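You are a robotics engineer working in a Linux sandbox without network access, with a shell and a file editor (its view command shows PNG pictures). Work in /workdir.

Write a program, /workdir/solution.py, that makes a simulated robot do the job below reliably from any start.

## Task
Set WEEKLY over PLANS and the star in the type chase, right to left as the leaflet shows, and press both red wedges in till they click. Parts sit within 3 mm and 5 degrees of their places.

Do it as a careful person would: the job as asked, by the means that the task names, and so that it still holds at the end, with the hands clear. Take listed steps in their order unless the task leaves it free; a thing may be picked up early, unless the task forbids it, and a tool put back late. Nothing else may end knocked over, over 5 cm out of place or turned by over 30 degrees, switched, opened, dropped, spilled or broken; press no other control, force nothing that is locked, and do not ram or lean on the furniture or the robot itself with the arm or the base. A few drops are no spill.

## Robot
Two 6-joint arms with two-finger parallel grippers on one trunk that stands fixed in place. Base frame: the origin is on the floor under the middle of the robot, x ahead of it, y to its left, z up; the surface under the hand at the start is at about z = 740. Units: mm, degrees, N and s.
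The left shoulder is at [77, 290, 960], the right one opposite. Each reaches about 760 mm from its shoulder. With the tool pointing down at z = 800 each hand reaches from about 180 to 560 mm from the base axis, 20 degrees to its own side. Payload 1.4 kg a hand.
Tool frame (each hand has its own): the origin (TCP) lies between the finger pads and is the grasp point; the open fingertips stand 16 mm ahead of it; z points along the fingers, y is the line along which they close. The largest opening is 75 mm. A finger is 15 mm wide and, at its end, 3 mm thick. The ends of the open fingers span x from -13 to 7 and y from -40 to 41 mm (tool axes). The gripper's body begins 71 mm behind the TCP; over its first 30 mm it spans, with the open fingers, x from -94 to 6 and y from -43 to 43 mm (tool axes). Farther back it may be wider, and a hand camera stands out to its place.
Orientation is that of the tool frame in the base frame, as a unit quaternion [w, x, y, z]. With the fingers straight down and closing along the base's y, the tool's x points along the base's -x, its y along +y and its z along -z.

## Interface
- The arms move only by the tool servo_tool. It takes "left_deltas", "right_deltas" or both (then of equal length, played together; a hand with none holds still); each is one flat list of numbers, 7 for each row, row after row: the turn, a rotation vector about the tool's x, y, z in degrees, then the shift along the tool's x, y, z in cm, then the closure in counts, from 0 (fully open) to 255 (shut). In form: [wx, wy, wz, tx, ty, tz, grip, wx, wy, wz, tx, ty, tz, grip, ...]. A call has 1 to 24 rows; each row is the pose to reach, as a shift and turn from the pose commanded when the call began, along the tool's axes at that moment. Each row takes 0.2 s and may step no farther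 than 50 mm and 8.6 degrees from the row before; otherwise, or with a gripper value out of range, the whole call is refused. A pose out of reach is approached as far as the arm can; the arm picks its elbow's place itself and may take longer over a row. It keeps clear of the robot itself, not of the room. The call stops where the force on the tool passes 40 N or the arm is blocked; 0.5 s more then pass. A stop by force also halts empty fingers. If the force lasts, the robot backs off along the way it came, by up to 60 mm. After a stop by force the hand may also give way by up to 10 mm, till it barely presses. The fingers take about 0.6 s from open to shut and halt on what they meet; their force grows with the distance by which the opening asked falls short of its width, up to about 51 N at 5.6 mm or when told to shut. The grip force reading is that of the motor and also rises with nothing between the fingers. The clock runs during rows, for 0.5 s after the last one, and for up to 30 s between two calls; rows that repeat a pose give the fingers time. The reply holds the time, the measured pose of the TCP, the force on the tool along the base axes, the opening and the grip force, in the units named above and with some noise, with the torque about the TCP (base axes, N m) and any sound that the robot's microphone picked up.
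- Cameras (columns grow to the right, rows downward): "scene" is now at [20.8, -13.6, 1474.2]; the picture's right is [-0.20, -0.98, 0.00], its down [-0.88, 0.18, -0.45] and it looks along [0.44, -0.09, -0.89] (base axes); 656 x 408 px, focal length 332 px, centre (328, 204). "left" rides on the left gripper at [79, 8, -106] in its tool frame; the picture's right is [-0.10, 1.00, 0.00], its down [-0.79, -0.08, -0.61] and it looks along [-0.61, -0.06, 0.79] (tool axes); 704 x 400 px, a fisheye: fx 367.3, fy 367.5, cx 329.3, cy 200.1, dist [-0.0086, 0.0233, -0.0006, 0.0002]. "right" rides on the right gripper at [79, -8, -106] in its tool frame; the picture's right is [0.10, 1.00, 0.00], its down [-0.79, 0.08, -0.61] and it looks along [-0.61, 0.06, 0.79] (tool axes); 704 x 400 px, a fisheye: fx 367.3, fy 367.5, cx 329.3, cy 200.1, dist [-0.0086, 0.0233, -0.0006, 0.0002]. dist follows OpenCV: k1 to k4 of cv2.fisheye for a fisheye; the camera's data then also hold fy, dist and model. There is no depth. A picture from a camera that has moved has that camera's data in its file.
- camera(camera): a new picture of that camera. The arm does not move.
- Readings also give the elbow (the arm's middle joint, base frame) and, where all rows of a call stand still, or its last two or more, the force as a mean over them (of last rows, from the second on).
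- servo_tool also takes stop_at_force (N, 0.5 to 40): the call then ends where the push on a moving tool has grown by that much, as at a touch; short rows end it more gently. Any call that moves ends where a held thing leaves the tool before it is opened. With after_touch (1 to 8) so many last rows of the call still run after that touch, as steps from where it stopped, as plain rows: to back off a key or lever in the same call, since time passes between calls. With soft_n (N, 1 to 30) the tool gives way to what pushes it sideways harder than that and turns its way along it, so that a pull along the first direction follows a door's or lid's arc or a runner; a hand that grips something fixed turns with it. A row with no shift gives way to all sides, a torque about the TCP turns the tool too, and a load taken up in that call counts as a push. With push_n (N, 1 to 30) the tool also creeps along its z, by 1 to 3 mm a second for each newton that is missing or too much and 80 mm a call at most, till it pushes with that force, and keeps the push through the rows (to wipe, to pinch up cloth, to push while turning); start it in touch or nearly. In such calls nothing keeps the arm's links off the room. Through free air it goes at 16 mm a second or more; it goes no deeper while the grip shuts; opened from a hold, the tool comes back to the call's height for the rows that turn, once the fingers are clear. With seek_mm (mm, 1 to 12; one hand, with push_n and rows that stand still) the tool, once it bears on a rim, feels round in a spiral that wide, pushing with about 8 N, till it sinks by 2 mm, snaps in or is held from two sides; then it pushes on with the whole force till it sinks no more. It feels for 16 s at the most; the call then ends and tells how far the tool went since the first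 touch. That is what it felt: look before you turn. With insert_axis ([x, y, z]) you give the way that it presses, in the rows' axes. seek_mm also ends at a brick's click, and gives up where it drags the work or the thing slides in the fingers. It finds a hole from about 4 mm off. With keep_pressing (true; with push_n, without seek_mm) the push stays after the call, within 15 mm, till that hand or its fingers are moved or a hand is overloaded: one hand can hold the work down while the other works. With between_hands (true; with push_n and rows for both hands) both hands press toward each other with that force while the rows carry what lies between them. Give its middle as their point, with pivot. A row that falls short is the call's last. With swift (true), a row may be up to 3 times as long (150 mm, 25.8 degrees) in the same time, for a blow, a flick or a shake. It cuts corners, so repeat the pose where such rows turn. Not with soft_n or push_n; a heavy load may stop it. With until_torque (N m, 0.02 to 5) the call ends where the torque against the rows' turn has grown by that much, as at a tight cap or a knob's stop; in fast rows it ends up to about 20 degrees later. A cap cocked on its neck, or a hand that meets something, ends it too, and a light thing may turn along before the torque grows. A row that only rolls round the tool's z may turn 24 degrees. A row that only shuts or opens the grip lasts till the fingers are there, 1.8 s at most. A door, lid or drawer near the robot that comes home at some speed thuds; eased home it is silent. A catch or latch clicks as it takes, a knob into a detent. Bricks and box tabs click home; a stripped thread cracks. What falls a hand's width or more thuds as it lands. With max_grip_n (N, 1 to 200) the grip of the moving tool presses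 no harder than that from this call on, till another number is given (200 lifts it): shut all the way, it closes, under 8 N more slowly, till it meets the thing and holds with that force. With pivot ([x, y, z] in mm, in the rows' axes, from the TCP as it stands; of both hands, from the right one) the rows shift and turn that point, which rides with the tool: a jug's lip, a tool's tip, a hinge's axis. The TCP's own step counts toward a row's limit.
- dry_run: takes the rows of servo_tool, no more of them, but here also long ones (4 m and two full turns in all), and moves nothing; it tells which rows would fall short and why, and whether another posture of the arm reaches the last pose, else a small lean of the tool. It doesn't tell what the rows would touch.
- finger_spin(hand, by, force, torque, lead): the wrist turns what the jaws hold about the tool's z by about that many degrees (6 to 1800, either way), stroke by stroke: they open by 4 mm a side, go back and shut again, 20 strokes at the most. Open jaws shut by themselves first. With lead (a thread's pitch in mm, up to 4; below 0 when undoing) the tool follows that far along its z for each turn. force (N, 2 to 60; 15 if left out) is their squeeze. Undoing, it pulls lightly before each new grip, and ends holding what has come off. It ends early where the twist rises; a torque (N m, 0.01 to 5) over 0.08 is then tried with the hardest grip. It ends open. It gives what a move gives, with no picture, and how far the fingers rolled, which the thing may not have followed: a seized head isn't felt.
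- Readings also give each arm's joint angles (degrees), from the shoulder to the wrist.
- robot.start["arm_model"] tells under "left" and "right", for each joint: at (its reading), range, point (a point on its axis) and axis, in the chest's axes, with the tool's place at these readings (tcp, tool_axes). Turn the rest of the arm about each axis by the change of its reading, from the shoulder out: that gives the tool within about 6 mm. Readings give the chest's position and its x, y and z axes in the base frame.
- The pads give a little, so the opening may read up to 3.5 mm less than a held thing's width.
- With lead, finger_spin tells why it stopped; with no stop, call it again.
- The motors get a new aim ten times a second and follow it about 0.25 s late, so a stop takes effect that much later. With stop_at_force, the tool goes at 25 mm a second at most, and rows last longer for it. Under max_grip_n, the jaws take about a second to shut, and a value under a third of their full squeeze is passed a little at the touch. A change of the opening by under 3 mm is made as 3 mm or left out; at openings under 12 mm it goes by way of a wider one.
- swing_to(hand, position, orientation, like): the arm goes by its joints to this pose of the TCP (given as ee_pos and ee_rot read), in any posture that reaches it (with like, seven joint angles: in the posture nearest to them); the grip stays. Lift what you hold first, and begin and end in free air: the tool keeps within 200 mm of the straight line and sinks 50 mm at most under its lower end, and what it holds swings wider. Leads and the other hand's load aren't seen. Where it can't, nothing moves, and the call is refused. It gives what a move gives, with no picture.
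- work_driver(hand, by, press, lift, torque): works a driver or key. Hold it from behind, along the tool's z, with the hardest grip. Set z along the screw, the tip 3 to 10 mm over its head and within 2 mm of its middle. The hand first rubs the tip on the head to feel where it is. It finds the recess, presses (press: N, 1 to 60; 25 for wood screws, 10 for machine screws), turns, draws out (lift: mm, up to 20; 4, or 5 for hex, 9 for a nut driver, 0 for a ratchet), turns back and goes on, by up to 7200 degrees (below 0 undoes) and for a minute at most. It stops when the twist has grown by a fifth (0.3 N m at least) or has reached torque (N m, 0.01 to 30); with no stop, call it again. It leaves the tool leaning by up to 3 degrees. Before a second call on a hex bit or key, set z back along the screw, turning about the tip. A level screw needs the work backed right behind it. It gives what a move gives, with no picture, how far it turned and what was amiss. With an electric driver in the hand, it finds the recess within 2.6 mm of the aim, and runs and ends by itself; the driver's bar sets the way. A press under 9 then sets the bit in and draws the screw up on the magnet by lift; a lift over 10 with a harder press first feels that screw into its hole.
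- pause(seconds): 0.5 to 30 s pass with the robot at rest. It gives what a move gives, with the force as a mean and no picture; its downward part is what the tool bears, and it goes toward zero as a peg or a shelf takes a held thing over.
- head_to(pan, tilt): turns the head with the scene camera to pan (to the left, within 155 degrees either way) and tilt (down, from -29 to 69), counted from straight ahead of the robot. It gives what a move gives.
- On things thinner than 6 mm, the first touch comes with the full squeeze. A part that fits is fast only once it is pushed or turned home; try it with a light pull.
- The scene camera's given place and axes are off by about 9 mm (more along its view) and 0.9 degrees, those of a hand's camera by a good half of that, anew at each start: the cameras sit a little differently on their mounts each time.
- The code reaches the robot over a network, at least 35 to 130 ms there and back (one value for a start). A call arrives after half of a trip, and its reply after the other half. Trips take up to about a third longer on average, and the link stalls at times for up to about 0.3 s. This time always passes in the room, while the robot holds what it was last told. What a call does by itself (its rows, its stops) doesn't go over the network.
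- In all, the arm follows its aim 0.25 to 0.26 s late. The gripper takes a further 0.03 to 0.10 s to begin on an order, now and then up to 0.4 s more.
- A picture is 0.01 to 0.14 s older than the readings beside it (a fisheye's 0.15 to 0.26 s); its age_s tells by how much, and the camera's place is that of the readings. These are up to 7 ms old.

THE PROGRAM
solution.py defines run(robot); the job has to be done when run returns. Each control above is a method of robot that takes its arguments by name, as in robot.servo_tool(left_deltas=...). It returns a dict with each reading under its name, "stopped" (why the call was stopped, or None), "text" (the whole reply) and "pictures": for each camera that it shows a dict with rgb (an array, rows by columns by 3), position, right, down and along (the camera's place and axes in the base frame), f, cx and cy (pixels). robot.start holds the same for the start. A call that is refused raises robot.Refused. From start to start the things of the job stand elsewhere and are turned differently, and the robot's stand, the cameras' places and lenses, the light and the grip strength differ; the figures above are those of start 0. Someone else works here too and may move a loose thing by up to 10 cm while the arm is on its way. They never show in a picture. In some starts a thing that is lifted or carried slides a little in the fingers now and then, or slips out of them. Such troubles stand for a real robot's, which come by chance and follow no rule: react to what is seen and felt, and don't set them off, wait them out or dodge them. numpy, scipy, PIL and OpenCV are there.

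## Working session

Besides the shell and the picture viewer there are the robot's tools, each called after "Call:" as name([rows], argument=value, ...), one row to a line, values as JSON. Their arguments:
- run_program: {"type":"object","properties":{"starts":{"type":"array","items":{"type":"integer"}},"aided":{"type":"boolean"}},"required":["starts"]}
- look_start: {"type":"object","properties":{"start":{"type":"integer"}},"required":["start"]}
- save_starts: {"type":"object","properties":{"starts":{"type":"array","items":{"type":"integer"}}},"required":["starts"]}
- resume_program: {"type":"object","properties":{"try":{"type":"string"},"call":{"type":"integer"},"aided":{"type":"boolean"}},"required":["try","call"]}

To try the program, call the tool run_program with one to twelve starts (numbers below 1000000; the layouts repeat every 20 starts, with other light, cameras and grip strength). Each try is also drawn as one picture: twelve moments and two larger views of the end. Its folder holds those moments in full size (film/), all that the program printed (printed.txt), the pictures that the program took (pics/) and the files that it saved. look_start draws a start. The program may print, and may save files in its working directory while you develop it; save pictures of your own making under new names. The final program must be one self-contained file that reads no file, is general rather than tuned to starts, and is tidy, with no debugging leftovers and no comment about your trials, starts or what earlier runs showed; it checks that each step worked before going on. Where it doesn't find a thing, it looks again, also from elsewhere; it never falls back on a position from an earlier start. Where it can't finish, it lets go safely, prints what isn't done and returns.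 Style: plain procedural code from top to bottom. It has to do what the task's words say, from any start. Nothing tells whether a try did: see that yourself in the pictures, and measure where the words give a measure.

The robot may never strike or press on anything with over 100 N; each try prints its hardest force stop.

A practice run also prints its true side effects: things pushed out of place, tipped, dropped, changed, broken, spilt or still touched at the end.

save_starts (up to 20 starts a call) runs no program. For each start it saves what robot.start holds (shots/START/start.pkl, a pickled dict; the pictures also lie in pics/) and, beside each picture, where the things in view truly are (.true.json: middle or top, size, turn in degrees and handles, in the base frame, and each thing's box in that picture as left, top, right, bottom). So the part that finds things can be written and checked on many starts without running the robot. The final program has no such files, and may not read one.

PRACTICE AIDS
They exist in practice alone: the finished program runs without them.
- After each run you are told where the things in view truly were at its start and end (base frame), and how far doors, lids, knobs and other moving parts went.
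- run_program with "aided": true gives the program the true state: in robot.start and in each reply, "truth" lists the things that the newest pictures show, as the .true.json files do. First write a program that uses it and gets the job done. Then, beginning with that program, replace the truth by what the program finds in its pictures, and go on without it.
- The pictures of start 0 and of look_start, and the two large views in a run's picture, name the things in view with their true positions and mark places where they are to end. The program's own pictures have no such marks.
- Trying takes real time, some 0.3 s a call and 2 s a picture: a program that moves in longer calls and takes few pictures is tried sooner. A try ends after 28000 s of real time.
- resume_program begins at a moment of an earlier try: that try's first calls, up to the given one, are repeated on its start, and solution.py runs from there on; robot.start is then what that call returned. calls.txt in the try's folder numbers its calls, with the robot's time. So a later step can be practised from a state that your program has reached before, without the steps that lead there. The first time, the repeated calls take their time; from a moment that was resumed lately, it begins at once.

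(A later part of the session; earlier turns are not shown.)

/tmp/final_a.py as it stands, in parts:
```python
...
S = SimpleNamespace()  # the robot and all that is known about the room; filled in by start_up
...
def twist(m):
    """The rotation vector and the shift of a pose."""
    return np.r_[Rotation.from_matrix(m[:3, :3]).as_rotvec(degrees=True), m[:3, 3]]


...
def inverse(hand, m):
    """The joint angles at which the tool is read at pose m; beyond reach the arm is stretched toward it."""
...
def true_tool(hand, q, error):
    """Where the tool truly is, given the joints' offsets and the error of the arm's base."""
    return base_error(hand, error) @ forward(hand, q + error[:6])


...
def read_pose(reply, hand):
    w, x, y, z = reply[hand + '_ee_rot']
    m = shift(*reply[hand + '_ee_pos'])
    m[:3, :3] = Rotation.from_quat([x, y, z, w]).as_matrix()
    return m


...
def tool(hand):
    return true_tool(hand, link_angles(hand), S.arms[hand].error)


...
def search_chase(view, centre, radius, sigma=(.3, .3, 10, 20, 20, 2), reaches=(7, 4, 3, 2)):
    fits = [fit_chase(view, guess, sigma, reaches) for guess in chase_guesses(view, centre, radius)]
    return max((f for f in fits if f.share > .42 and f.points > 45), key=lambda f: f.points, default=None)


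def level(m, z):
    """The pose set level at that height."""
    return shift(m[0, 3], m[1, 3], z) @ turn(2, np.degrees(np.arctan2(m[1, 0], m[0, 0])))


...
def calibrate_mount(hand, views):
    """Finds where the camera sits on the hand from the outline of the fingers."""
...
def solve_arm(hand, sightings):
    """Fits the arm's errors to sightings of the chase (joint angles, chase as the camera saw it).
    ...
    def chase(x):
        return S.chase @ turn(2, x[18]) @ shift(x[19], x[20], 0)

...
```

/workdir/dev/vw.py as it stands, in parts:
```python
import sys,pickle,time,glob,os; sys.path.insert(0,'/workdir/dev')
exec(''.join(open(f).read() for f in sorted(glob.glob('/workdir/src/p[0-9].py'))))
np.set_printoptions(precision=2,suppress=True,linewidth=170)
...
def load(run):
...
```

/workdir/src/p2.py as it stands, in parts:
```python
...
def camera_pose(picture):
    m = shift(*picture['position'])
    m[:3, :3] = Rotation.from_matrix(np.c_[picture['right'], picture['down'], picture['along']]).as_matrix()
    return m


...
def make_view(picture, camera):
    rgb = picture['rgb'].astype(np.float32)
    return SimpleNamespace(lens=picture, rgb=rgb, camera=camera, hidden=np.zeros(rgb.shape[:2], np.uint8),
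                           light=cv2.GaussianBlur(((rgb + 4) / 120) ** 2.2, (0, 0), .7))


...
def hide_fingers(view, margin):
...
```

Call:
run_program(starts=[100,101,102,103,104,105,106,107,108,109])

```text
start 100: the program ran to its end; ended at 912 s after 475 calls; force stops 0; side effects: none; picture: runs/026_start100/film.png
truly, at the start (base frame, mm): type chase middle [411.0, -48.0, 750.0], turned -42.0 degrees; letter w type block middle [540.0, 335.0, 758.0], turned 117.0 degrees; letter e type block middle [409.0, -375.0, 758.0], turned -176.0 degrees; letter e type block middle [441.0, 332.0, 758.0], turned -119.0 degrees; letter k type block middle [366.0, -456.0, 758.0], turned 9.0 degrees; letter l type block middle [385.0, -334.0, 758.0], turned 100.0 degrees; letter y type block middle [333.0, 220.0, 758.0], turned -103.0 degrees; letter p type block middle [500.0, 161.0, 758.0], turned -67.0 degrees; letter l type block middle [486.0, -333.0, 758.0], turned -128.0 degrees; letter a type block middle [289.0, -317.0, 752.0], turned 96.0 degrees; letter n type block middle [388.0, 234.0, 758.0], turned -15.0 degrees; letter s type block middle [338.0, -234.0, 758.0], turned -124.0 degrees; star type block middle [547.0, 132.0, 758.0], turned 164.0 degrees; locking wedge middle [398.0, 344.0, 756.0], turned 134.0 degrees; locking wedge middle [347.0, 177.0, 756.0], turned 90.0 degrees; letter t type block middle [363.0, 305.0, 758.0], turned -93.0 degrees
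truly, at the end (base frame, mm): type chase middle [411.0, -49.0, 750.0], turned -43.0 degrees; letter w type block middle [473.0, -70.0, 762.0], turned -43.0 degrees; letter e type block middle [456.0, -54.0, 762.0], turned -43.0 degrees; letter e type block middle [441.0, -41.0, 762.0], turned -43.0 degrees; letter k type block middle [426.0, -27.0, 762.0], turned -43.0 degrees; letter l type block middle [410.0, -13.0, 762.0], turned -43.0 degrees; letter y type block middle [396.0, 0.0, 762.0], turned -43.0 degrees; letter p type block middle [441.0, -112.0, 762.0], turned -43.0 degrees; letter l type block middle [427.0, -99.0, 762.0], turned -43.0 degrees; letter a type block middle [412.0, -85.0, 762.0], turned -43.0 degrees; letter n type block middle [394.0, -69.0, 762.0], turned -43.0 degrees; letter s type block middle [379.0, -54.0, 762.0], turned -43.0 degrees; star type block middle [362.0, -39.0, 762.0], turned -43.0 degrees; locking wedge middle [345.0, -23.0, 761.0], turned 137.0 degrees; locking wedge middle [381.0, 15.0, 761.0], turned 138.0 degrees; letter r type block middle [367.0, -417.0, 758.0], turned -86.0 degrees
Both lines are set and locked.

start 101: the program ran to its end; ended at 1004 s after 517 calls; force stops 0; side effects: none; picture: runs/026_start101/film.png
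truly, at the start (base frame, mm): type chase middle [388.0, -29.0, 750.0], turned -55.0 degrees; letter w type block middle [331.0, 335.0, 758.0], turned -27.0 degrees; letter e type block middle [445.0, -384.0, 758.0], turned 150.0 degrees; letter e type block middle [434.0, 385.0, 758.0], turned 119.0 degrees; letter k type block middle [310.0, -370.0, 758.0], turned -78.0 degrees; letter l type block middle [237.0, -214.0, 758.0], turned 97.0 degrees; letter y type block middle [333.0, 174.0, 758.0], turned 97.0 degrees; letter p type block middle [399.0, 340.0, 758.0], turned 21.0 degrees; letter l type block middle [309.0, -317.0, 758.0], turned 8.0 degrees; letter a type block middle [354.0, -344.0, 758.0], turned 121.0 degrees; letter n type block middle [357.0, 244.0, 758.0], turned -25.0 degrees; letter s type block middle [393.0, -275.0, 758.0], turned 40.0 degrees; star type block middle [353.0, 383.0, 758.0], turned -36.0 degrees; locking wedge middle [266.0, 233.0, 756.0], turned 163.0 degrees; locking wedge middle [221.0, 206.0, 756.0], turned 141.0 degrees; letter m type block middle [345.0, -223.0, 758.0], turned -91.0 degrees
truly, at the end (base frame, mm): type chase middle [388.0, -30.0, 750.0], turned -55.0 degrees; letter w type block middle [444.0, -64.0, 762.0], turned -55.0 degrees; letter e type block middle [430.0, -44.0, 762.0], turned -55.0 degrees; letter e type block middle [419.0, -29.0, 762.0], turned -55.0 degrees; letter k type block middle [407.0, -11.0, 762.0], turned -55.0 degrees; letter l type block middle [393.0, -82.0, 762.0], turned -55.0 degrees; letter y type block middle [384.0, 22.0, 762.0], turned -55.0 degrees; letter p type block middle [403.0, -98.0, 762.0], turned -55.0 degrees; letter l type block middle [396.0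, 6.0, 762.0], turned -55.0 degrees; letter a type block middle [381.0, -65.0, 762.0], turned -55.0 degrees; letter n type block middle [368.0, -45.0, 762.0], turned -55.0 degrees; letter s type block middle [356.0, -28.0, 762.0], turned -55.0 degrees; star type block middle [343.0, -10.0, 762.0], turned -56.0 degrees; locking wedge middle [373.0, 39.0, 761.0], turned 125.0 degrees; locking wedge middle [330.0, 10.0, 761.0], turned -56.0 degrees; letter r type block middle [267.0, -367.0, 758.0], turned -86.0 degrees
Both lines are set and locked.

start 102: the program ran to its end; ended at 883 s after 433 calls; force stops 0; side effects: none; picture: runs/026_start102/film.png
truly, at the start (base frame, mm): type chase middle [349.0, -45.0, 750.0], turned -110.0 degrees; letter w type block middle [372.0, 280.0, 758.0], turned -113.0 degrees; letter e type block middle [378.0, -411.0, 758.0], turned -77.0 degrees; letter e type block middle [313.0, 124.0, 758.0], turned -15.0 degrees; letter k type block middle [333.0, -325.0, 758.0], turned -23.0 degrees; letter l type block middle [449.0, -402.0, 758.0], turned 37.0 degrees; letter y type block middle [461.0, 210.0, 758.0], turned 7.0 degrees; letter p type block middle [454.0, 251.0, 758.0], turned 159.0 degrees; letter l type block middle [319.0, -416.0, 758.0], turned 113.0 degrees; letter a type block middle [439.0, -300.0, 758.0], turned -73.0 degrees; letter n type block middle [317.0, 291.0, 758.0], turned 77.0 degrees; letter s type block middle [234.0, -450.0, 758.0], turned 110.0 degrees; star type block middle [432.0, 332.0, 758.0], turned -54.0 degrees; locking wedge middle [279.0, 162.0, 756.0], turned -6.0 degrees; locking wedge middle [234.0, 133.0, 756.0], turned 31.0 degrees; letter r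 type block middle [272.0, -428.0, 758.0], turned -80.0 degrees
truly, at the end (base frame, mm): type chase middle [348.0, -45.0, 750.0], turned -110.0 degrees; letter w type block middle [352.0, -110.0, 762.0], turned -110.0 degrees; letter e type block middle [366.0, -69.0, 762.0], turned -110.0 degrees; letter e type block middle [360.0, -88.0, 762.0], turned -110.0 degrees; letter k type block middle [373.0, -49.0, 762.0], turned -110.0 degrees; letter l type block middle [308.0, -78.0, 762.0], turned -110.0 degrees; letter y type block middle [387.0, -11.0, 762.0], turned -110.0 degrees; letter p type block middle [301.0, -97.0, 762.0], turned -110.0 degrees; letter l type block middle [380.0, -30.0, 762.0], turned -110.0 degrees; letter a type block middle [315.0, -59.0, 762.0], turned -110.0 degrees; letter n type block middle [323.0, -37.0, 762.0], turned -110.0 degrees; letter s type block middle [330.0, -17.0, 762.0], turned -110.0 degrees; star type block middle [337.0, 4.0, 762.0], turned -110.0 degrees; locking wedge middle [394.0, 8.0, 761.0], turned -110.0 degrees; locking wedge middle [346.0, 26.0, 761.0], turned 69.0 degrees; letter r type block middle [272.0, -428.0, 758.0], turned -80.0 degrees
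Both lines are set and locked.

start 103: the program ran to its end; ended at 147 s after 73 calls; force stops 0; side effects: none; picture: runs/026_start103/film.png
truly, at the start (base frame, mm): type chase middle [278.0, 25.0, 750.0], turned 55.0 degrees; letter w type block middle [317.0, 431.0, 758.0], turned 62.0 degrees; letter e type block middle [382.0, -230.0, 758.0], turned 84.0 degrees; letter e type block middle [289.0, 227.0, 758.0], turned 116.0 degrees; letter k type block middle [289.0, -297.0, 758.0], turned 142.0 degrees; letter l type block middle [400.0, -179.0, 758.0], turned -19.0 degrees; letter y type block middle [453.0, 376.0, 758.0], turned -129.0 degrees; letter p type block middle [465.0, 309.0, 758.0], turned 71.0 degrees; letter l type block middle [224.0, -193.0, 758.0], turned 45.0 degrees; letter a type block middle [335.0, -278.0, 758.0], turned -139.0 degrees; letter n type block middle [417.0, 324.0, 758.0], turned -67.0 degrees; letter s type block middle [276.0, -173.0, 758.0], turned -177.0 degrees; star type block middle [337.0, 309.0, 758.0], turned 6.0 degrees; locking wedge middle [291.0, 345.0, 756.0], turned -131.0 degrees; locking wedge middle [270.0, 264.0, 756.0], turned -86.0 degrees; first type tray middle [344.0, 340.0, 745.0], turned -86.0 degrees
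truly, at the end (base frame, mm): type chase middle [278.0, 25.0, 750.0], turned 55.0 degrees; letter w type block middle [317.0, 431.0, 758.0], turned 62.0 degrees; letter e type block middle [382.0, -230.0, 758.0], turned 84.0 degrees; letter e type block middle [289.0, 227.0, 758.0], turned 116.0 degrees; letter k type block middle [289.0, -297.0, 758.0], turned 142.0 degrees; letter l type block middle [400.0, -179.0, 758.0], turned -19.0 degrees; letter y type block middle [453.0, 376.0, 758.0], turned -129.0 degrees; letter p type block middle [465.0, 309.0, 758.0], turned 71.0 degrees; letter l type block middle [224.0, -193.0, 758.0], turned 45.0 degrees; letter a type block middle [335.0, -278.0, 758.0], turned -139.0 degrees; letter n type block middle [417.0, 324.0, 758.0], turned -67.0 degrees; letter s type block middle [276.0, -173.0, 758.0], turned -177.0 degrees; star type block middle [337.0, 309.0, 758.0], turned 6.0 degrees; locking wedge middle [291.0, 345.0, 756.0], turned -131.0 degrees; locking wedge middle [270.0, 264.0, 756.0], turned -86.0 degrees; letter t type block middle [262.0, 407.0, 758.0], turned -91.0 degrees
Stopped: the left arm could not be calibrated against the chase.
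Not done: the W of WEEKLY is not seen in its place.
Not done: the E of WEEKLY is not seen in its place.
Not done: the E of WEEKLY is not seen in its place.
Not done: the K of WEEKLY is not seen in its place.
Not done: the L of WEEKLY is not seen in its place.
Not done: the Y of WEEKLY is not seen in its place.
Not done: the P of PLANS* is not seen in its place.
Not done: the L of PLANS* is not seen in its place.
Not done: the A of PLANS* is not seen in its place.
Not done: the N of PLANS* is not seen in its place.
Not done: the S of PLANS* is not seen in its place.
Not done: the * of PLANS* is not seen in its place.
Not done: the wedge of WEEKLY is not seen in its place.
Not done: the wedge of PLANS* is not seen in its place.
Not done: 0 of the 2 wedges are locked.

start 104: the program ran to its end; ended at 891 s after 442 calls; force stops 0; side effects: none; picture: runs/026_start104/film.png
truly, at the start (base frame, mm): type chase middle [304.0, 50.0, 750.0], turned -28.0 degrees; letter w type block middle [468.0, 392.0, 758.0], turned -149.0 degrees; letter e type block middle [435.0, -375.0, 758.0], turned 82.0 degrees; letter e type block middle [252.0, 317.0, 758.0], turned -131.0 degrees; letter k type block middle [252.0, -278.0, 758.0], turned -6.0 degrees; letter l type block middle [395.0, -180.0, 758.0], turned 81.0 degrees; letter y type block middle [370.0, 234.0, 758.0], turned -124.0 degrees; letter p type block middle [457.0, 336.0, 758.0], turned -28.0 degrees; letter l type block middle [356.0, -349.0, 758.0], turned 162.0 degrees; letter a type block middle [453.0, -332.0, 758.0], turned 95.0 degrees; letter n type block middle [398.0, 276.0, 758.0], turned -165.0 degrees; letter s type block middle [318.0, -301.0, 758.0], turned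 128.0 degrees; star type block middle [344.0, 351.0, 758.0], turned 176.0 degrees; locking wedge middle [300.0, 261.0, 756.0], turned -123.0 degrees; locking wedge middle [251.0, 220.0, 756.0], turned -177.0 degrees; first type tray middle [343.0, 307.0, 745.0], turned -97.0 degrees
truly, at the end (base frame, mm): type chase middle [304.0, 50.0, 750.0], turned -28.0 degrees; letter w type block middle [369.0, 44.0, 762.0], turned -28.0 degrees; letter e type block middle [348.0, 56.0, 762.0], turned -28.0 degrees; letter e type block middle [331.0, 65.0, 762.0], turned -28.0 degrees; letter k type block middle [312.0, 75.0, 762.0], turned -28.0 degrees; letter l type block middle [332.0, 6.0, 762.0], turned -28.0 degrees; letter y type block middle [277.0, 94.0, 762.0], turned -28.0 degrees; letter p type block middle [349.0, -4.0, 762.0], turned -28.0 degrees; letter l type block middle [294.0, 85.0, 762.0], turned -28.0 degrees; letter a type block middle [314.0, 15.0, 762.0], turned -28.0 degrees; letter n type block middle [293.0, 26.0, 762.0], turned 152.0 degrees; letter s type block middle [274.0, 36.0, 762.0], turned -28.0 degrees; star type block middle [255.0, 47.0, 762.0], turned -28.0 degrees; locking wedge middle [234.0, 57.0, 761.0], turned 152.0 degrees; locking wedge middle [258.0, 103.0, 761.0], turned 153.0 degrees; letter t type block middle [275.0, 388.0, 758.0], turned -101.0 degrees
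Both lines are set and locked.

start 105: the program ran to its end; ended at 879 s after 456 calls; force stops 0; side effects: none; picture: runs/026_start105/film.png
truly, at the start (base frame, mm): type chase middle [402.0, -39.0, 750.0], turned 173.0 degrees; letter w type block middle [300.0, 256.0, 758.0], turned 31.0 degrees; letter e type block middle [497.0, -321.0, 758.0], turned -126.0 degrees; letter e type block middle [474.0, 315.0, 758.0], turned -115.0 degrees; letter k type block middle [351.0, -452.0, 758.0], turned -1.0 degrees; letter l type block middle [424.0, -472.0, 758.0], turned 141.0 degrees; letter y type block middle [402.0, 171.0, 758.0], turned -115.0 degrees; letter p type block middle [378.0, 242.0, 758.0], turned -116.0 degrees; letter l type block middle [299.0, -257.0, 758.0], turned -71.0 degrees; letter a type block middle [450.0, -412.0, 758.0], turned 5.0 degrees; letter n type block middle [470.0, 147.0, 758.0], turned 16.0 degrees; letter s type block middle [260.0, -422.0, 758.0], turned 148.0 degrees; star type block middle [460.0, 101.0, 758.0], turned -144.0 degrees; locking wedge middle [320.0, 185.0, 756.0], turned 75.0 degrees; locking wedge middle [306.0, 123.0, 756.0], turned 129.0 degrees; letter r type block middle [303.0, -439.0, 758.0], turned -84.0 degrees
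truly, at the end (base frame, mm): type chase middle [402.0, -39.0, 750.0], turned 173.0 degrees; letter w type block middle [339.0, -58.0, 762.0], turned 173.0 degrees; letter e type block middle [363.0, -60.0, 762.0], turned 173.0 degrees; letter e type block middle [383.0, -63.0, 762.0], turned 173.0 degrees; letter k type block middle [404.0, -65.0, 762.0], turned 173.0 degrees; letter l type block middle [360.0, -7.0, 762.0], turned 173.0 degrees; letter y type block middle [444.0, -70.0, 762.0], turned 173.0 degrees; letter p type block middle [341.0, -5.0, 762.0], turned 173.0 degrees; letter l type block middle [424.0, -67.0, 762.0], turned 173.0 degrees; letter a type block middle [381.0, -10.0, 762.0], turned 173.0 degrees; letter n type block middle [405.0, -13.0, 762.0], turned -7.0 degrees; letter s type block middle [425.0, -15.0, 762.0], turned 173.0 degrees; star type block middle [447.0, -18.0, 762.0], turned 173.0 degrees; locking wedge middle [471.0, -21.0, 761.0], turned -7.0 degrees; locking wedge middle [464.0, -72.0, 761.0], turned -6.0 degrees; letter r type block middle [303.0, -439.0, 758.0], turned -84.0 degrees
Both lines are set and locked.

start 106: the program ran to its end; ended at 1013 s after 560 calls; force stops 0; side effects: none; picture: runs/026_start106/film.png
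truly, at the start (base frame, mm): type chase middle [461.0, 31.0, 750.0], turned -171.0 degrees; letter w type block middle [346.0, 285.0, 758.0], turned 24.0 degrees; letter e type block middle [411.0, -320.0, 758.0], turned 8.0 degrees; letter e type block middle [472.0, 355.0, 758.0], turned -111.0 degrees; letter k type block middle [473.0, -379.0, 758.0], turned -125.0 degrees; letter l type block middle [404.0, -204.0, 758.0], turned 4.0 degrees; letter y type block middle [550.0, 208.0, 758.0], turned -40.0 degrees; letter p type block middle [524.0, 259.0, 758.0], turned 174.0 degrees; letter l type block middle [539.0, -217.0, 758.0], turned 24.0 degrees; letter a type block middle [408.0, -270.0, 758.0], turned 16.0 degrees; letter n type block middle [419.0, 342.0, 758.0], turned -170.0 degrees; letter s type block middle [499.0, -217.0, 758.0], turned -169.0 degrees; star type block middle [510.0, 216.0, 758.0], turned -98.0 degrees; locking wedge middle [396.0, 288.0, 756.0], turned -122.0 degrees; locking wedge middle [419.0, 193.0, 756.0], turned -58.0 degrees; letter r type block middle [369.0, -369.0, 758.0], turned -82.0 degrees
truly, at the end (base frame, mm): type chase middle [460.0, 33.0, 750.0], turned -170.0 degrees; letter w type block middle [405.0, -4.0, 762.0], turned -170.0 degrees; letter e type block middle [448.0, 4.0, 762.0], turned -170.0 degrees; letter e type block middle [429.0, 1.0, 762.0], turned -170.0 degrees; letter k type block middle [469.0, 8.0, 762.0], turned -170.0 degrees; letter l type block middle [411.0, 50.0, 762.0], turned -170.0 degrees; letter y type block middle [509.0, 15.0, 762.0], turned -170.0 degrees; letter p type block middle [392.0, 47.0, 762.0], turned -170.0 degrees; letter l type block middle [489.0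, 12.0, 762.0], turned -170.0 degrees; letter a type block middle [431.0, 54.0, 762.0], turned -170.0 degrees; letter n type block middle [455.0, 58.0, 762.0], turned -170.0 degrees; letter s type block middle [475.0, 62.0, 762.0], turned -170.0 degrees; star type block middle [497.0, 66.0, 762.0], turned -170.0 degrees; locking wedge middle [529.0, 19.0, 761.0], turned -171.0 degrees; locking wedge middle [520.0, 70.0, 761.0], turned 10.0 degrees; letter t type block middle [367.0, 353.0, 758.0], turned -100.0 degrees
Both lines are set and locked.

start 107: the program ran to its end; ended at 1174 s after 603 calls; force stops 0; side effects: none; picture: runs/026_start107/film.png
truly, at the start (base frame, mm): type chase middle [375.0, -50.0, 750.0], turned 170.0 degrees; letter w type block middle [440.0, 277.0, 758.0], turned 87.0 degrees; letter e type block middle [497.0, -468.0, 758.0], turned -29.0 degrees; letter e type block middle [413.0, 321.0, 758.0], turned 40.0 degrees; letter k type block middle [348.0, -369.0, 758.0], turned 5.0 degrees; letter l type block middle [500.0, -280.0, 758.0], turned -68.0 degrees; letter y type block middle [426.0, 163.0, 758.0], turned -13.0 degrees; letter p type block middle [424.0, 55.0, 752.0], turned 88.0 degrees; letter l type block middle [557.0, -380.0, 758.0], turned -50.0 degrees; letter a type block middle [467.0, -387.0, 758.0], turned -2.0 degrees; letter n type block middle [555.0, 281.0, 758.0], turned 96.0 degrees; letter s type block middle [562.0, -196.0, 749.0], turned 85.0 degrees; star type block middle [503.0, 258.0, 758.0], turned -33.0 degrees; locking wedge middle [392.0, 218.0, 756.0], turned -76.0 degrees; locking wedge middle [386.0, 128.0, 756.0], turned 40.0 degrees; letter r type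 block middle [363.0, -437.0, 758.0], turned -84.0 degrees
truly, at the end (base frame, mm): type chase middle [375.0, -49.0, 750.0], turned 170.0 degrees; letter w type block middle [311.0, -65.0, 762.0], turned 170.0 degrees; letter e type block middle [335.0, -68.0, 762.0], turned 170.0 degrees; letter e type block middle [354.0, -72.0, 762.0], turned 170.0 degrees; letter k type block middle [375.0, -76.0, 762.0], turned 170.0 degrees; letter l type block middle [395.0, -79.0, 762.0], turned 170.0 degrees; letter y type block middle [415.0, -83.0, 762.0], turned 170.0 degrees; letter p type block middle [316.0, -13.0, 762.0], turned 170.0 degrees; letter l type block middle [335.0, -16.0, 762.0], turned 170.0 degrees; letter a type block middle [355.0, -20.0, 762.0], turned 170.0 degrees; letter n type block middle [379.0, -24.0, 762.0], turned -10.0 degrees; letter s type block middle [399.0, -28.0, 762.0], turned 170.0 degrees; star type block middle [421.0, -31.0, 762.0], turned 170.0 degrees; locking wedge middle [444.0, -35.0, 761.0], turned -10.0 degrees; locking wedge middle [435.0, -87.0, 761.0], turned -10.0 degrees; letter r type block middle [363.0, -437.0, 758.0], turned -84.0 degrees
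Both lines are set and locked.

start 108: the program ran to its end; ended at 917 s after 492 calls; force stops 0; side effects: none; picture: runs/026_start108/film.png
truly, at the start (base frame, mm): type chase middle [472.0, -39.0, 750.0], turned 147.0 degrees; letter w type block middle [430.0, 204.0, 758.0], turned -156.0 degrees; letter e type block middle [490.0, -420.0, 758.0], turned -95.0 degrees; letter e type block middle [491.0, 164.0, 758.0], turned -67.0 degrees; letter k type block middle [547.0, -314.0, 758.0], turned 165.0 degrees; letter l type block middle [435.0, -190.0, 758.0], turned -98.0 degrees; letter y type block middle [345.0, 161.0, 758.0], turned -91.0 degrees; letter p type block middle [500.0, 315.0, 758.0], turned 36.0 degrees; letter l type block middle [389.0, -212.0, 758.0], turned -65.0 degrees; letter a type block middle [459.0, -362.0, 758.0], turned -128.0 degrees; letter n type block middle [505.0, 240.0, 758.0], turned -114.0 degrees; letter s type block middle [589.0, -304.0, 758.0], turned -13.0 degrees; star type block middle [578.0, 147.0, 758.0], turned -142.0 degrees; locking wedge middle [424.0, 292.0, 756.0], turned -2.0 degrees; locking wedge middle [417.0, 127.0, 756.0], turned -117.0 degrees; letter m type block middle [491.0, -242.0, 758.0], turned -99.0 degrees
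truly, at the end (base frame, mm): type chase middle [471.0, -40.0, 750.0], turned 146.0 degrees; letter w type block middle [406.0, -28.0, 762.0], turned 146.0 degrees; letter e type block middle [426.0, -41.0, 762.0], turned 146.0 degrees; letter e type block middle [442.0, -52.0, 762.0], turned 146.0 degrees; letter k type block middle [460.0, -64.0, 762.0], turned 146.0 degrees; letter l type block middle [477.0, -75.0, 762.0], turned 146.0 degrees; letter y type block middle [493.0, -87.0, 762.0], turned 146.0 degrees; letter p type block middle [431.0, 18.0, 762.0], turned 146.0 degrees; letter l type block middle [447.0, 7.0, 762.0], turned 146.0 degrees; letter a type block middle [465.0, -5.0, 762.0], turned 146.0 degrees; letter n type block middle [484.0, -18.0, 762.0], turned 146.0 degrees; letter s type block middle [502.0, -30.0, 762.0], turned 146.0 degrees; star type block middle [520.0, -42.0, 762.0], turned 146.0 degrees; locking wedge middle [540.0, -55.0, 761.0], turned -34.0 degrees; locking wedge middle [511.0, -98.0, 761.0], turned 146.0 degrees; letter r type block middle [393.0, -374.0, 758.0], turned -94.0 degrees
Both lines are set and locked.

start 109: the program ran to its end; ended at 917 s after 487 calls; force stops 0; side effects: none; picture: runs/026_start109/film.png
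truly, at the start (base frame, mm): type chase middle [393.0, -19.0, 750.0], turned -34.0 degrees; letter w type block middle [448.0, 207.0, 758.0], turned -155.0 degrees; letter e type block middle [527.0, -359.0, 758.0], turned 46.0 degrees; letter e type block middle [470.0, 273.0, 758.0], turned -165.0 degrees; letter k type block middle [354.0, -311.0, 758.0], turned 152.0 degrees; letter l type block middle [395.0, -269.0, 758.0], turned 77.0 degrees; letter y type block middle [517.0, 382.0, 758.0], turned 113.0 degrees; letter p type block middle [338.0, 301.0, 758.0], turned 59.0 degrees; letter l type block middle [308.0, -341.0, 758.0], turned 0.0 degrees; letter a type block middle [389.0, -420.0, 758.0], turned -171.0 degrees; letter n type block middle [495.0, 321.0, 758.0], turned -139.0 degrees; letter s type block middle [451.0, -394.0, 758.0], turned -3.0 degrees; star type block middle [554.0, 251.0, 758.0], turned -145.0 degrees; locking wedge middle [295.0, 205.0, 750.0], turned 14.0 degrees; locking wedge middle [403.0, 198.0, 756.0], turned -39.0 degrees; letter r type block middle [348.0, -399.0, 758.0], turned -92.0 degrees
truly, at the end (base frame, mm): type chase middle [393.0, -19.0, 750.0], turned -34.0 degrees; letter w type block middle [457.0, -32.0, 762.0], turned -34.0 degrees; letter e type block middle [437.0, -18.0, 762.0], turned -34.0 degrees; letter e type block middle [421.0, -7.0, 762.0], turned -34.0 degrees; letter k type block middle [404.0, 5.0, 762.0], turned -35.0 degrees; letter l type block middle [387.0, 16.0, 762.0], turned -35.0 degrees; letter y type block middle [370.0, 28.0, 762.0], turned -35.0 degrees; letter p type block middle [432.0, -77.0, 762.0], turned -34.0 degrees; letter l type block middle [416.0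, -66.0, 762.0], turned -34.0 degrees; letter a type block middle [399.0, -54.0, 762.0], turned -34.0 degrees; letter n type block middle [379.0, -41.0, 762.0], turned 146.0 degrees; letter s type block middle [362.0, -29.0, 762.0], turned -34.0 degrees; star type block middle [343.0, -17.0, 762.0], turned -34.0 degrees; locking wedge middle [353.0, 39.0, 761.0], turned -34.0 degrees; locking wedge middle [324.0, -4.0, 761.0], turned -33.0 degrees; letter r type block middle [348.0, -399.0, 758.0], turned -92.0 degrees
Both lines are set and locked.
```

View /workdir/runs/026_start103/film.png

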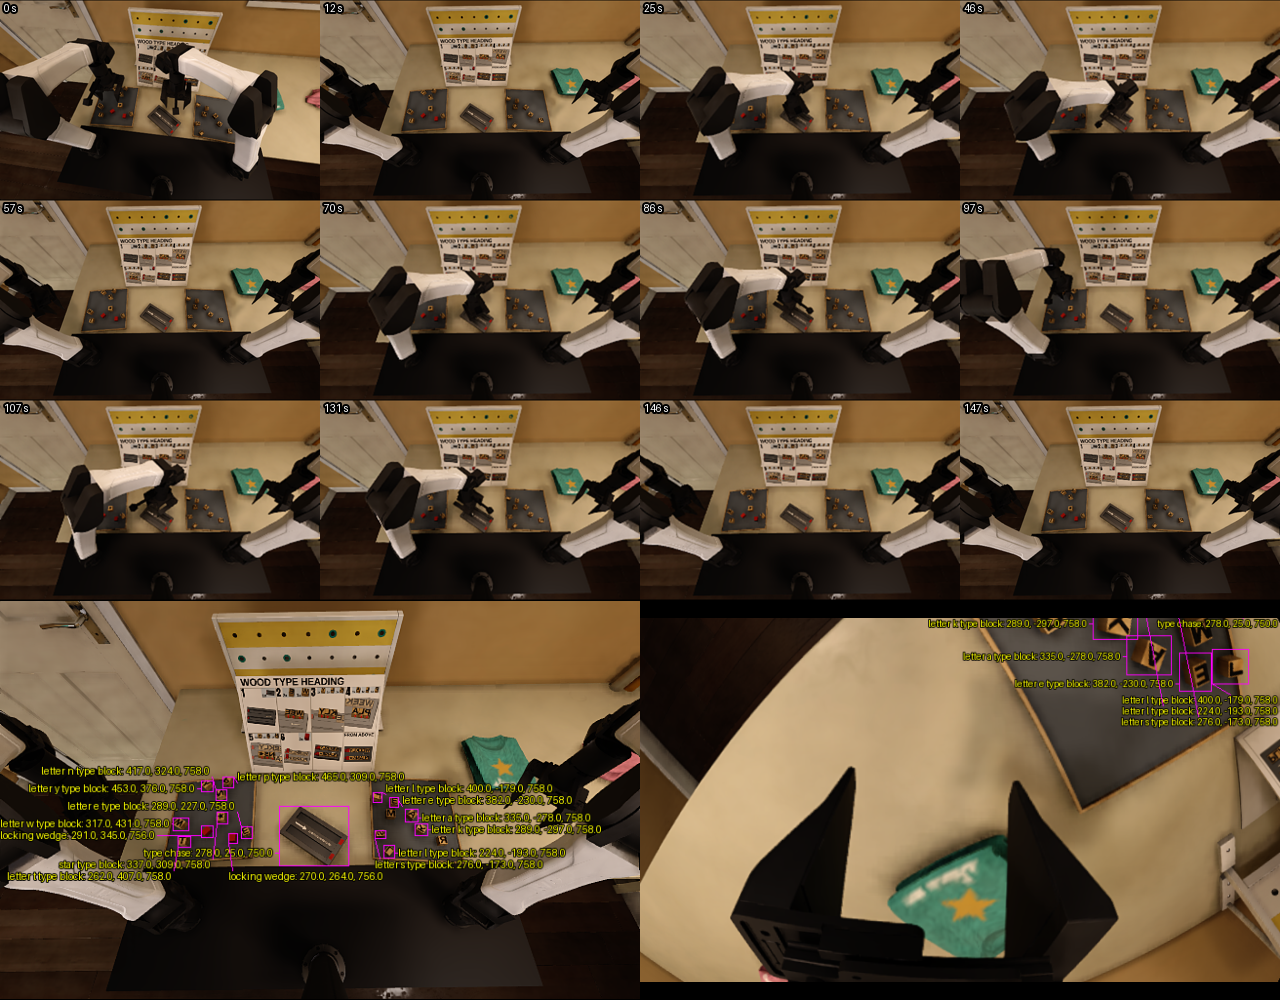

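```bash
cd /workdir/runs/026_start103; ls . pics | head -90; cut -c1-160 calls.txt | head -80
```

```text
.:
calls.txt
film
film.png
pics
printed.txt
solution.py

pics:
000_left.json
000_left.png
000_right.json
000_right.png
000_scene.json
000_scene.png
008_scene.json
008_scene.png
012_left.json
012_left.png
014_left.json
014_left.png
017_left.json
017_left.png
019_left.json
019_left.png
022_left.json
022_left.png
024_left.json
024_left.png
027_left.json
027_left.png
031_left.json
031_left.png
036_scene.json
036_scene.png
040_left.json
040_left.png
042_left.json
042_left.png
045_left.json
045_left.png
047_left.json
047_left.png
050_left.json
050_left.png
052_left.json
052_left.png
055_left.json
055_left.png
059_left.json
059_left.png
064_scene.json
064_scene.png
068_left.json
068_left.png
070_left.json
070_left.png
073_left.json
073_left.png
075_left.json
075_left.png
078_left.json
078_left.png
080_left.json
080_left.png
083_left.json
083_left.png
087_left.json
087_left.png
092_scene.json
092_scene.png
1 0.8 s swing_to
2 1.5 s swing_to
3 4.7 s servo_tool
4 9.3 s servo_tool
5 10.7 s servo_tool
6 11.8 s head_to
7 11.9 s camera
8 16.6 s servo_tool
9 17.6 s servo_tool
10 17.6 s camera
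11 21.0 s servo_tool
12 21.1 s camera
13 25.4 s servo_tool
14 25.5 s camera
15 29.9 s servo_tool
16 29.9 s camera
17 33.8 s servo_tool
18 33.8 s camera
19 37.6 s servo_tool
20 37.7 s camera
21 41.1 s servo_tool
22 41.2 s camera
23 46.2 s servo_tool
24 47.8 s servo_tool
25 47.9 s camera
26 52.5 s servo_tool
27 55.7 s servo_tool
28 56.7 s head_to
29 56.8 s camera
30 61.5 s servo_tool
31 62.5 s servo_tool
32 62.6 s camera
33 65.9 s servo_tool
34 66.0 s camera
35 70.2 s servo_tool
36 70.3 s camera
37 74.7 s servo_tool
38 74.7 s camera
39 78.6 s servo_tool
40 78.6 s camera
41 82.5 s servo_tool
42 82.5 s camera
43 85.9 s servo_tool
44 86.0 s camera
45 91.1 s servo_tool
46 92.7 s servo_tool
47 92.7 s camera
48 97.1 s servo_tool
49 100.2 s servo_tool
50 101.3 s head_to
51 101.4 s camera
52 106.1 s servo_tool
53 107.0 s servo_tool
54 107.1 s camera
55 110.5 s servo_tool
56 110.6 s camera
57 114.9 s servo_tool
58 115.0 s camera
59 119.4 s servo_tool
60 119.4 s camera
61 123.3 s servo_tool
62 123.4 s camera
63 127.2 s servo_tool
64 127.3 s camera
65 130.7 s servo_tool
66 130.8 s camera
67 135.8 s servo_tool
68 138.2 s servo_tool
69 138.3 s camera
70 143.0 s servo_tool
71 146.2 s servo_tool
72 147.2 s head_to
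73 147.3 s camera
```

```bash
cd /workdir; cat runs/026_start103/pics/012_left.json; echo; cat runs/026_start103/pics/008_scene.json; echo; ls dev; python3 - <<'E'
import cv2,numpy as np,glob
fs=sorted(glob.glob('/workdir/runs/026_start103/pics/0[123]*_left.png'))[:8]
ims=[cv2.resize(cv2.imread(f),None,fx=.62,fy=.62) for f in fs]
cv2.imwrite('/workdir/v/a.png',np.vstack([np.hstack(ims[:3]),np.hstack(ims[3:6]),np.hstack(ims[6:8]+[ims[0]*0])]))
E
```

```text
{"position": [213.5, 96.7, 1022.8], "right": [0.8456, 0.5333, -0.0207], "down": [0.4345, -0.6655, 0.6068], "along": [0.3099, -0.5222, -0.7946], "f": 367.3, "cx": 329.3, "cy": 200.1, "fy": 367.5, "dist": [-0.0086, 0.0233, -0.0006, 0.0002], "model": "fisheye", "age_s": 0.18}
{"position": [22.8, 0.0, 1474.7], "right": [-0.0003, -1.0, 0.0], "down": [-0.8914, 0.0002, -0.4532], "along": [0.4532, -0.0001, -0.8914], "f": 257.2, "cx": 328.0, "cy": 204.0, "age_s": 0.031}
a.txt
b.txt
blk.py
cal.pkl
cam.py
chasefits.pkl
e1.py
e2.py
e3.py
e4.py
fing.pkl
gly.pkl
gly0.py
ins.py
kin.py
lay.py
m1.py
m10.py
m11.py
m12.py
m13.py
m14.py
m15.py
m16.py
m17.py
m18.py
m19.py
m2.py
m20.py
m21.py
m22.py
m23.py
m24.py
m3.py
m4.py
m5.py
m6.py
m7.py
m8.py
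m9.py
obs.pkl
obs2.pkl
s.sh
sm.py
sub.py
t1.py
t10.py
t11.py
t12.py
t2.py
t20.py
t21.py
t22.py
t23.py
t24.py
t3.py
t4.py
t5.py
t6.py
t7.py
t8.py
t9.py
tops.pkl
trk.py
vw.py
xlib.py
```

View /workdir/v/a.png

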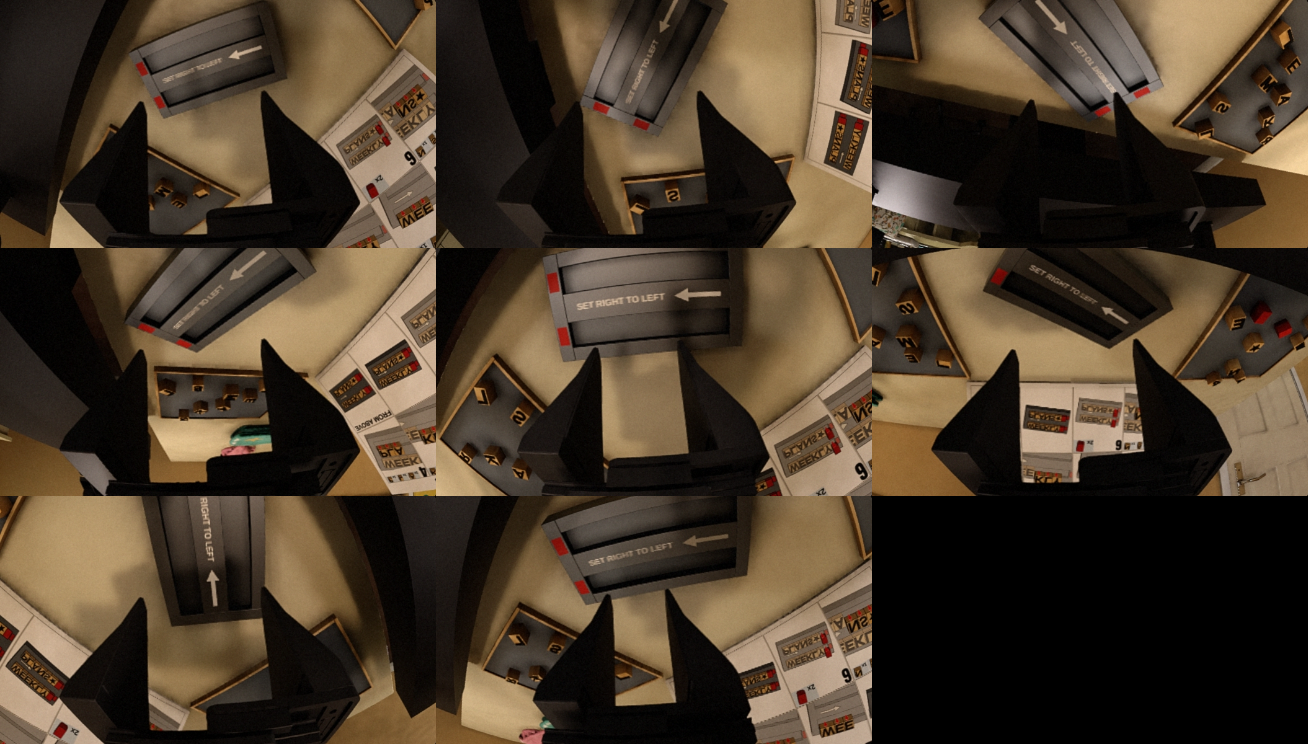

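```bash
cd /workdir/dev; cat > t25.py <<'E'
import sys, json, glob, cv2, numpy as np
np.set_printoptions(precision=1, suppress=True, linewidth=200)
text = ''.join(open(f).read() for f in sorted(glob.glob('/workdir/src/p[0-9].py')))
exec(text)
def note(*a): print(*a)
def pic(f):
    p = json.load(open(f.replace('.png', '.json'))); p['rgb'] = cv2.imread(f)[..., ::-1].copy(); return p
run = sys.argv[1]; hand = sys.argv[2]; first = int(sys.argv[3])
fs = sorted(glob.glob(f'/workdir/runs/{run}/pics/*_{hand}.png'))[1:][first:first + 8]
S.arms, S.set, S.parts = {}, {}, []
import pickle
st = pickle.load(open('/workdir/shots/0/start.pkl', 'rb'))
mount = inv(read_pose(st, hand)) @ camera_pose(st['pictures'][hand])
arm = S.arms[hand] = SimpleNamespace(error=np.zeros(12), base_inverse=np.eye(4), given_mount=mount, mount=mount, calibrated=False)
print('mount', twist(mount))
sc = pic(sorted(glob.glob(f'/workdir/runs/{run}/pics/*_scene.png'))[1])
found = search_chase(make_view(sc, camera_pose(sc)), (400, 0), 260, (1, 1, 5, 10, 10, 5), (3, 2, 2))
S.chase = level(found.pose, 760); print('chase', twist(S.chase))
views, sightings = [], []
for f, width in zip(fs, (75, 75, 50, 75, 50, 75, 75, 34)):
    p = pic(f); arm.q = arm.aim = inverse(hand, camera_pose(p) @ inv(mount)); arm.width = width
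    view = make_view(p, tool(hand) @ arm.mount); view.hand, view.q, view.tool, view.width = hand, arm.q, tool(hand), width
    hide_fingers(view, 16); views.append(view)
    found = search_chase(view, S.chase[:2, 3], 130, (6, 6, 10, 20, 20, 20), (14, 10, 7, 4, 3, 2, 2))
    if found:
        print(f[-12:], arm.q, 'share %.2f %.0f' % (found.share, found.points), twist(inv(S.chase) @ found.pose), end=' ')
        sightings.append((view.q, inv(view.camera) @ found.pose)); print('worst %.1f' % solve_arm(hand, sightings), arm.error)
calibrate_mount(hand, views); print('mount', twist(inv(mount) @ arm.mount))
arm.calibrated = True
print(solve_arm(hand, sightings), arm.error, twist(inv(mount) @ arm.mount), twist(S.chase))
for q, seen in sightings: print(twist(inv(S.chase) @ true_tool(hand, q, arm.error) @ arm.mount @ seen))
E
export OMP_NUM_THREADS=1; python3 t25.py 026_start103 left 0; python3 t25.py 026_start103 left 8;  python3 t25.py 026_start104 left 0
```

```text
mount [ -28.3  -31.5   91.8   78.9    8.  -107. ]
chase [  0.    0.   55.5 274.1  21.  760. ]
012_left.png [-53.7  24.8  -0.8 -23.5  -1.    1.6] share 0.71 306 [ -2.6   1.8  -2.2 -12.6  -5.4   2.3] worst 0.0 [ 0.2  1.   0.   2.6  0.1  0.1  0.  -0.9  0.  10.8 -1.  -2. ]
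014_left.png [-63.6  36.5 -10.2 -19.3   5.8 -33.2] share 0.53 185 [-0.1 -0.3 -0.   3.5 -0.  -0.2] worst 0.3 [ 0.1  0.9  0.   2.5  0.1 -0.6  0.  -0.8 -0.  10.8 -1.4 -1.6]
017_left.png [ -51.1   19.8   17.   -37.1  -12.4 -105.7] share 0.76 260 [-0.3  0.5  0.   1.7 -0.8  0.1] worst 0.7 [ 0.1  0.6 -0.   3.   0.6 -0.3 -0.  -0.6 -0.  12.1 -2.7 -5.2]
019_left.png [-48.2   3.7  39.5 -67.3 -13.9 -30.6] share 0.81 352 [-0.5 -0.3  0.4  2.1 -0.  -2.7] worst 1.1 [ 0.2  0.5  0.7  2.4  0.5  0.7 -0.  -0.7 -0.  13.5 -1.6 -4.3]
022_left.png [-50.4  48.1 -19.1 -20.5  -3.4  12.9] share 0.58 197 [ 0.  -0.1 -0.  -0.8  4.4 -1.8] worst 1.2 [ 0.2  0.5  0.7  2.5  0.4  0.8 -0.  -0.7 -0.  13.4 -1.4 -4.9]
024_left.png [-65.   13.7  24.5 -49.1  22.2  71.3] share 0.62 250 [-0.3 -0.3 -0.1 -0.8 -0.6 -3.7] worst 1.2 [ 0.1  0.4  0.6  2.5  0.3  0.8  0.  -0.6 -0.  13.2 -1.  -5.7]
027_left.png [-44.2  20.8  19.2 -42.5  -0.7  97. ] share 0.71 214 [-0.   0.5  0.1 -1.8  0.1 -3.5] worst 1.1 [ 0.1  0.4  0.6  2.5  0.3  0.8  0.1 -0.6 -0.  13.3 -1.1 -5.1]
031_left.png [-56.3  18.1  23.3 -57.    2.4  11. ] share 0.77 347 [-0.1 -0.1 -0.2 -1.   1.  -4.2] worst 1.1 [ 0.1  0.4  0.7  2.4  0.3  0.9  0.1 -0.6 -0.  13.4 -1.1 -4.7]
mount [0.2 0.2 0.2 0.7 1.9 2.3]
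1.1825540961293939 [ 0.1  0.2  1.   2.   0.3  0.8  0.2 -0.4 -0.  13.5 -1.3 -0.9] [-0.   0.1 -0.1  1.   2.4  0. ] [  0.    0.   54.4 278.2  26.5 760. ]
[ 0.1 -0.1 -0.  -1.1  0.3 -1.1]
[-0.1 -0.4 -0.1  0.3  0.7 -0.2]
[ 0.1  0.2 -0.   0.2 -0.5  0.2]
[-0.1  0.2  0.2  0.2 -0.9 -0.2]
[ 0.1 -0.1  0.  -0.3  1.2  0.3]
[-0.2 -0.1 -0.1  0.4 -1.   0.3]
[0.1 0.4 0.1 0.4 1.  0.5]
[-0.2 -0.1 -0.1 -0.2 -0.8  0.2]
mount [ -28.3  -31.5   91.8   78.9    8.  -107. ]
chase [  0.    0.   55.5 274.1  21.  760. ]
040_left.png [-53.7  24.6  -0.4 -24.   -0.6   1.4] share 0.72 362 [ -2.2   1.8  -2.1 -12.7  -4.9   2.3] worst 0.0 [ 0.1  0.9  0.   2.2  0.2  0.1  0.  -0.9 -0.   9.3 -1.4 -1.7]
042_left.png [-63.5  36.7 -10.8 -19.    5.7 -33.4] share 0.53 185 [-0.4 -0.5 -0.   3.1 -0.2 -0.2] worst 0.3 [ 0.1  0.9  0.   2.3  0.3 -2.5  0.  -0.8 -0.   9.6 -3.5 -1.5]
045_left.png [ -51.3   20.3   16.5  -36.6  -12.4 -104.5] share 0.75 255 [-0.9  0.5  0.1  2.4 -1.5 -0.1] worst 0.8 [ 0.1  0.7 -0.   2.6  0.7 -0.9  0.  -0.6 -0.  10.6 -3.6 -3.2]
047_left.png [-47.8   4.4  39.1 -67.2 -14.2 -30.8] share 0.80 351 [-1.  -0.7  0.5  3.4 -0.7 -0.9] worst 1.4 [ 0.2  0.3  0.9  2.2  0.5  0.8 -0.  -0.7 -0.  13.5 -1.6 -3.6]
050_left.png [-50.4  48.6 -19.6 -20.1  -3.2  12.6] share 0.59 202 [-0.1 -0.1 -0.  -1.   4.4 -1.3] worst 1.6 [ 0.2  0.4  0.9  2.3  0.5  0.9 -0.  -0.6 -0.  13.5 -1.4 -4.4]
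052_left.png [-65.   13.8  24.4 -49.   22.2  71. ] share 0.62 251 [-0.4 -0.2 -0.2 -1.1 -0.7 -3.1] worst 1.6 [ 0.1  0.3  0.8  2.3  0.2  0.9  0.1 -0.6 -0.  13.5 -0.8 -5.2]
055_left.png [-44.4  20.9  19.1 -42.4  -0.5  97. ] share 0.48 162 [   0.2   -0.4 -179.9   -2.7    0.1   -3.5] worst 451.8 [  0.1   0.6   0.6   2.6  -1.2  11.9   0.5  -2.6  -0.   11.4  11.4 -10.1]
059_left.png [-56.3  18.2  23.  -57.1   2.5  10.6] share 0.76 338 [ -0.8   2.2  25.2 -12.2   1.8  -5.5] worst 460.9 [ -0.1   1.1   0.6   2.7  -3.5  10.8   1.4  -5.   -0.   11.7  17.7 -11.6]
mount [0.2 0.3 0.2 0.6 1.9 2.3]
460.9995974511926 [-0.1  1.   1.2  2.1 -3.4  8.3  1.5 -4.8 -0.  12.2 15.6 -5.1] [ 0.   0.4 -2.6  8.8  4.2  0.7] [  0.    0.   40.8 274.3  40.1 760. ]
[ 0.1  0.5 23.3 -0.6 -0.3 -1.1]
[-0.6 -1.9 23.7  0.6  4.  -3.6]
[ 2.4 -1.4 22.8 -0.5 -0.3  0.8]
[ 2.3  3.7 20.5 -0.7 -1.3  2.2]
[-0.7 -1.  23.9 -0.8 -1.6  2. ]
[-4.1  2.4 21.   1.6  1.5 -3.8]
[   0.7   -3.7 -156.7    0.4   -2.6    4.1]
[-0.5  2.9 21.5  0.1  0.5 -1. ]
mount [ -28.3  -31.5   91.8   78.9    8.  -107. ]
chase [  0.    0.  -28.  312.3  61.3 760. ]
010_left.png [-44.9  24.2   0.  -23.4  -0.4   1.5] share 0.72 219 [  0.8   0.9  -1.8  -4.4 -13.6  -3.4] worst 0.0 [ 0.2  0.9 -0.  -1.2 -1.1  0.  -0.  -0.9  0.  -5.2  2.5  1.3]
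013_left.png [-58.8  35.2  -7.1 -19.1   9.2 -47.8] share 0.54 200 [ 0.9  0.  -0.  -1.5  6.1  0.5] worst 0.8 [ 0.1  1.2 -0.1 -1.7 -2.  -1.3  0.1 -1.  -0.  -7.4  4.   3.1]
023_left.png [-57.1  16.7  22.2 -46.8  23.3  70.3] share 0.67 291 [ 0.4 -0.5 -0.2  3.4 -0.8 -1.9] worst 1.1 [ 0.1  1.  -0.4 -1.2 -2.5 -0.1  0.3 -1.  -0.  -7.1  6.1 -3. ]
025_left.png [-37.7  24.3  15.2 -37.7   1.6  96.6] share 0.72 304 [-0.1 -1.3  0.1  3.6  0.7 -7.1] worst 1.0 [ 0.1  1.1 -0.4 -0.9 -2.6  0.9  0.2 -1.  -0.  -6.   7.2 -2.6]
029_left.png [-47.5  21.4  19.8 -52.8   1.7   0.1] share 0.75 173 [-0.7  0.3 -0.5 -0.  -5.2 -6.6] worst 0.9 [ 0.1  1.1 -0.2 -1.2 -2.5  1.   0.2 -0.9  0.  -5.7  7.1 -1.9]
mount [ 0.   0.6  1.1  1.2  2.2 -1.5]
1.1118592543322166 [ 0.1  1.1 -0.1 -1.5 -2.6  1.2  0.3 -0.8 -0.  -6.6  7.3  2.8] [-0.   0.7  0.8  2.2  2.1 -3. ] [  0.    0.  -28.8 299.3  49.6 760. ]
[-0.2  0.2  0.  -0.3 -0.9 -1.1]
[-0.1 -0.4 -0.  -0.2  0.9  0.3]
[ 0.1  0.  -0.   0.7 -0.1  0.3]
[-0.1  0.1  0.2 -0.9  0.3  0.1]
[ 0.1 -0.1 -0.2  0.7 -0.2  0.3]
```

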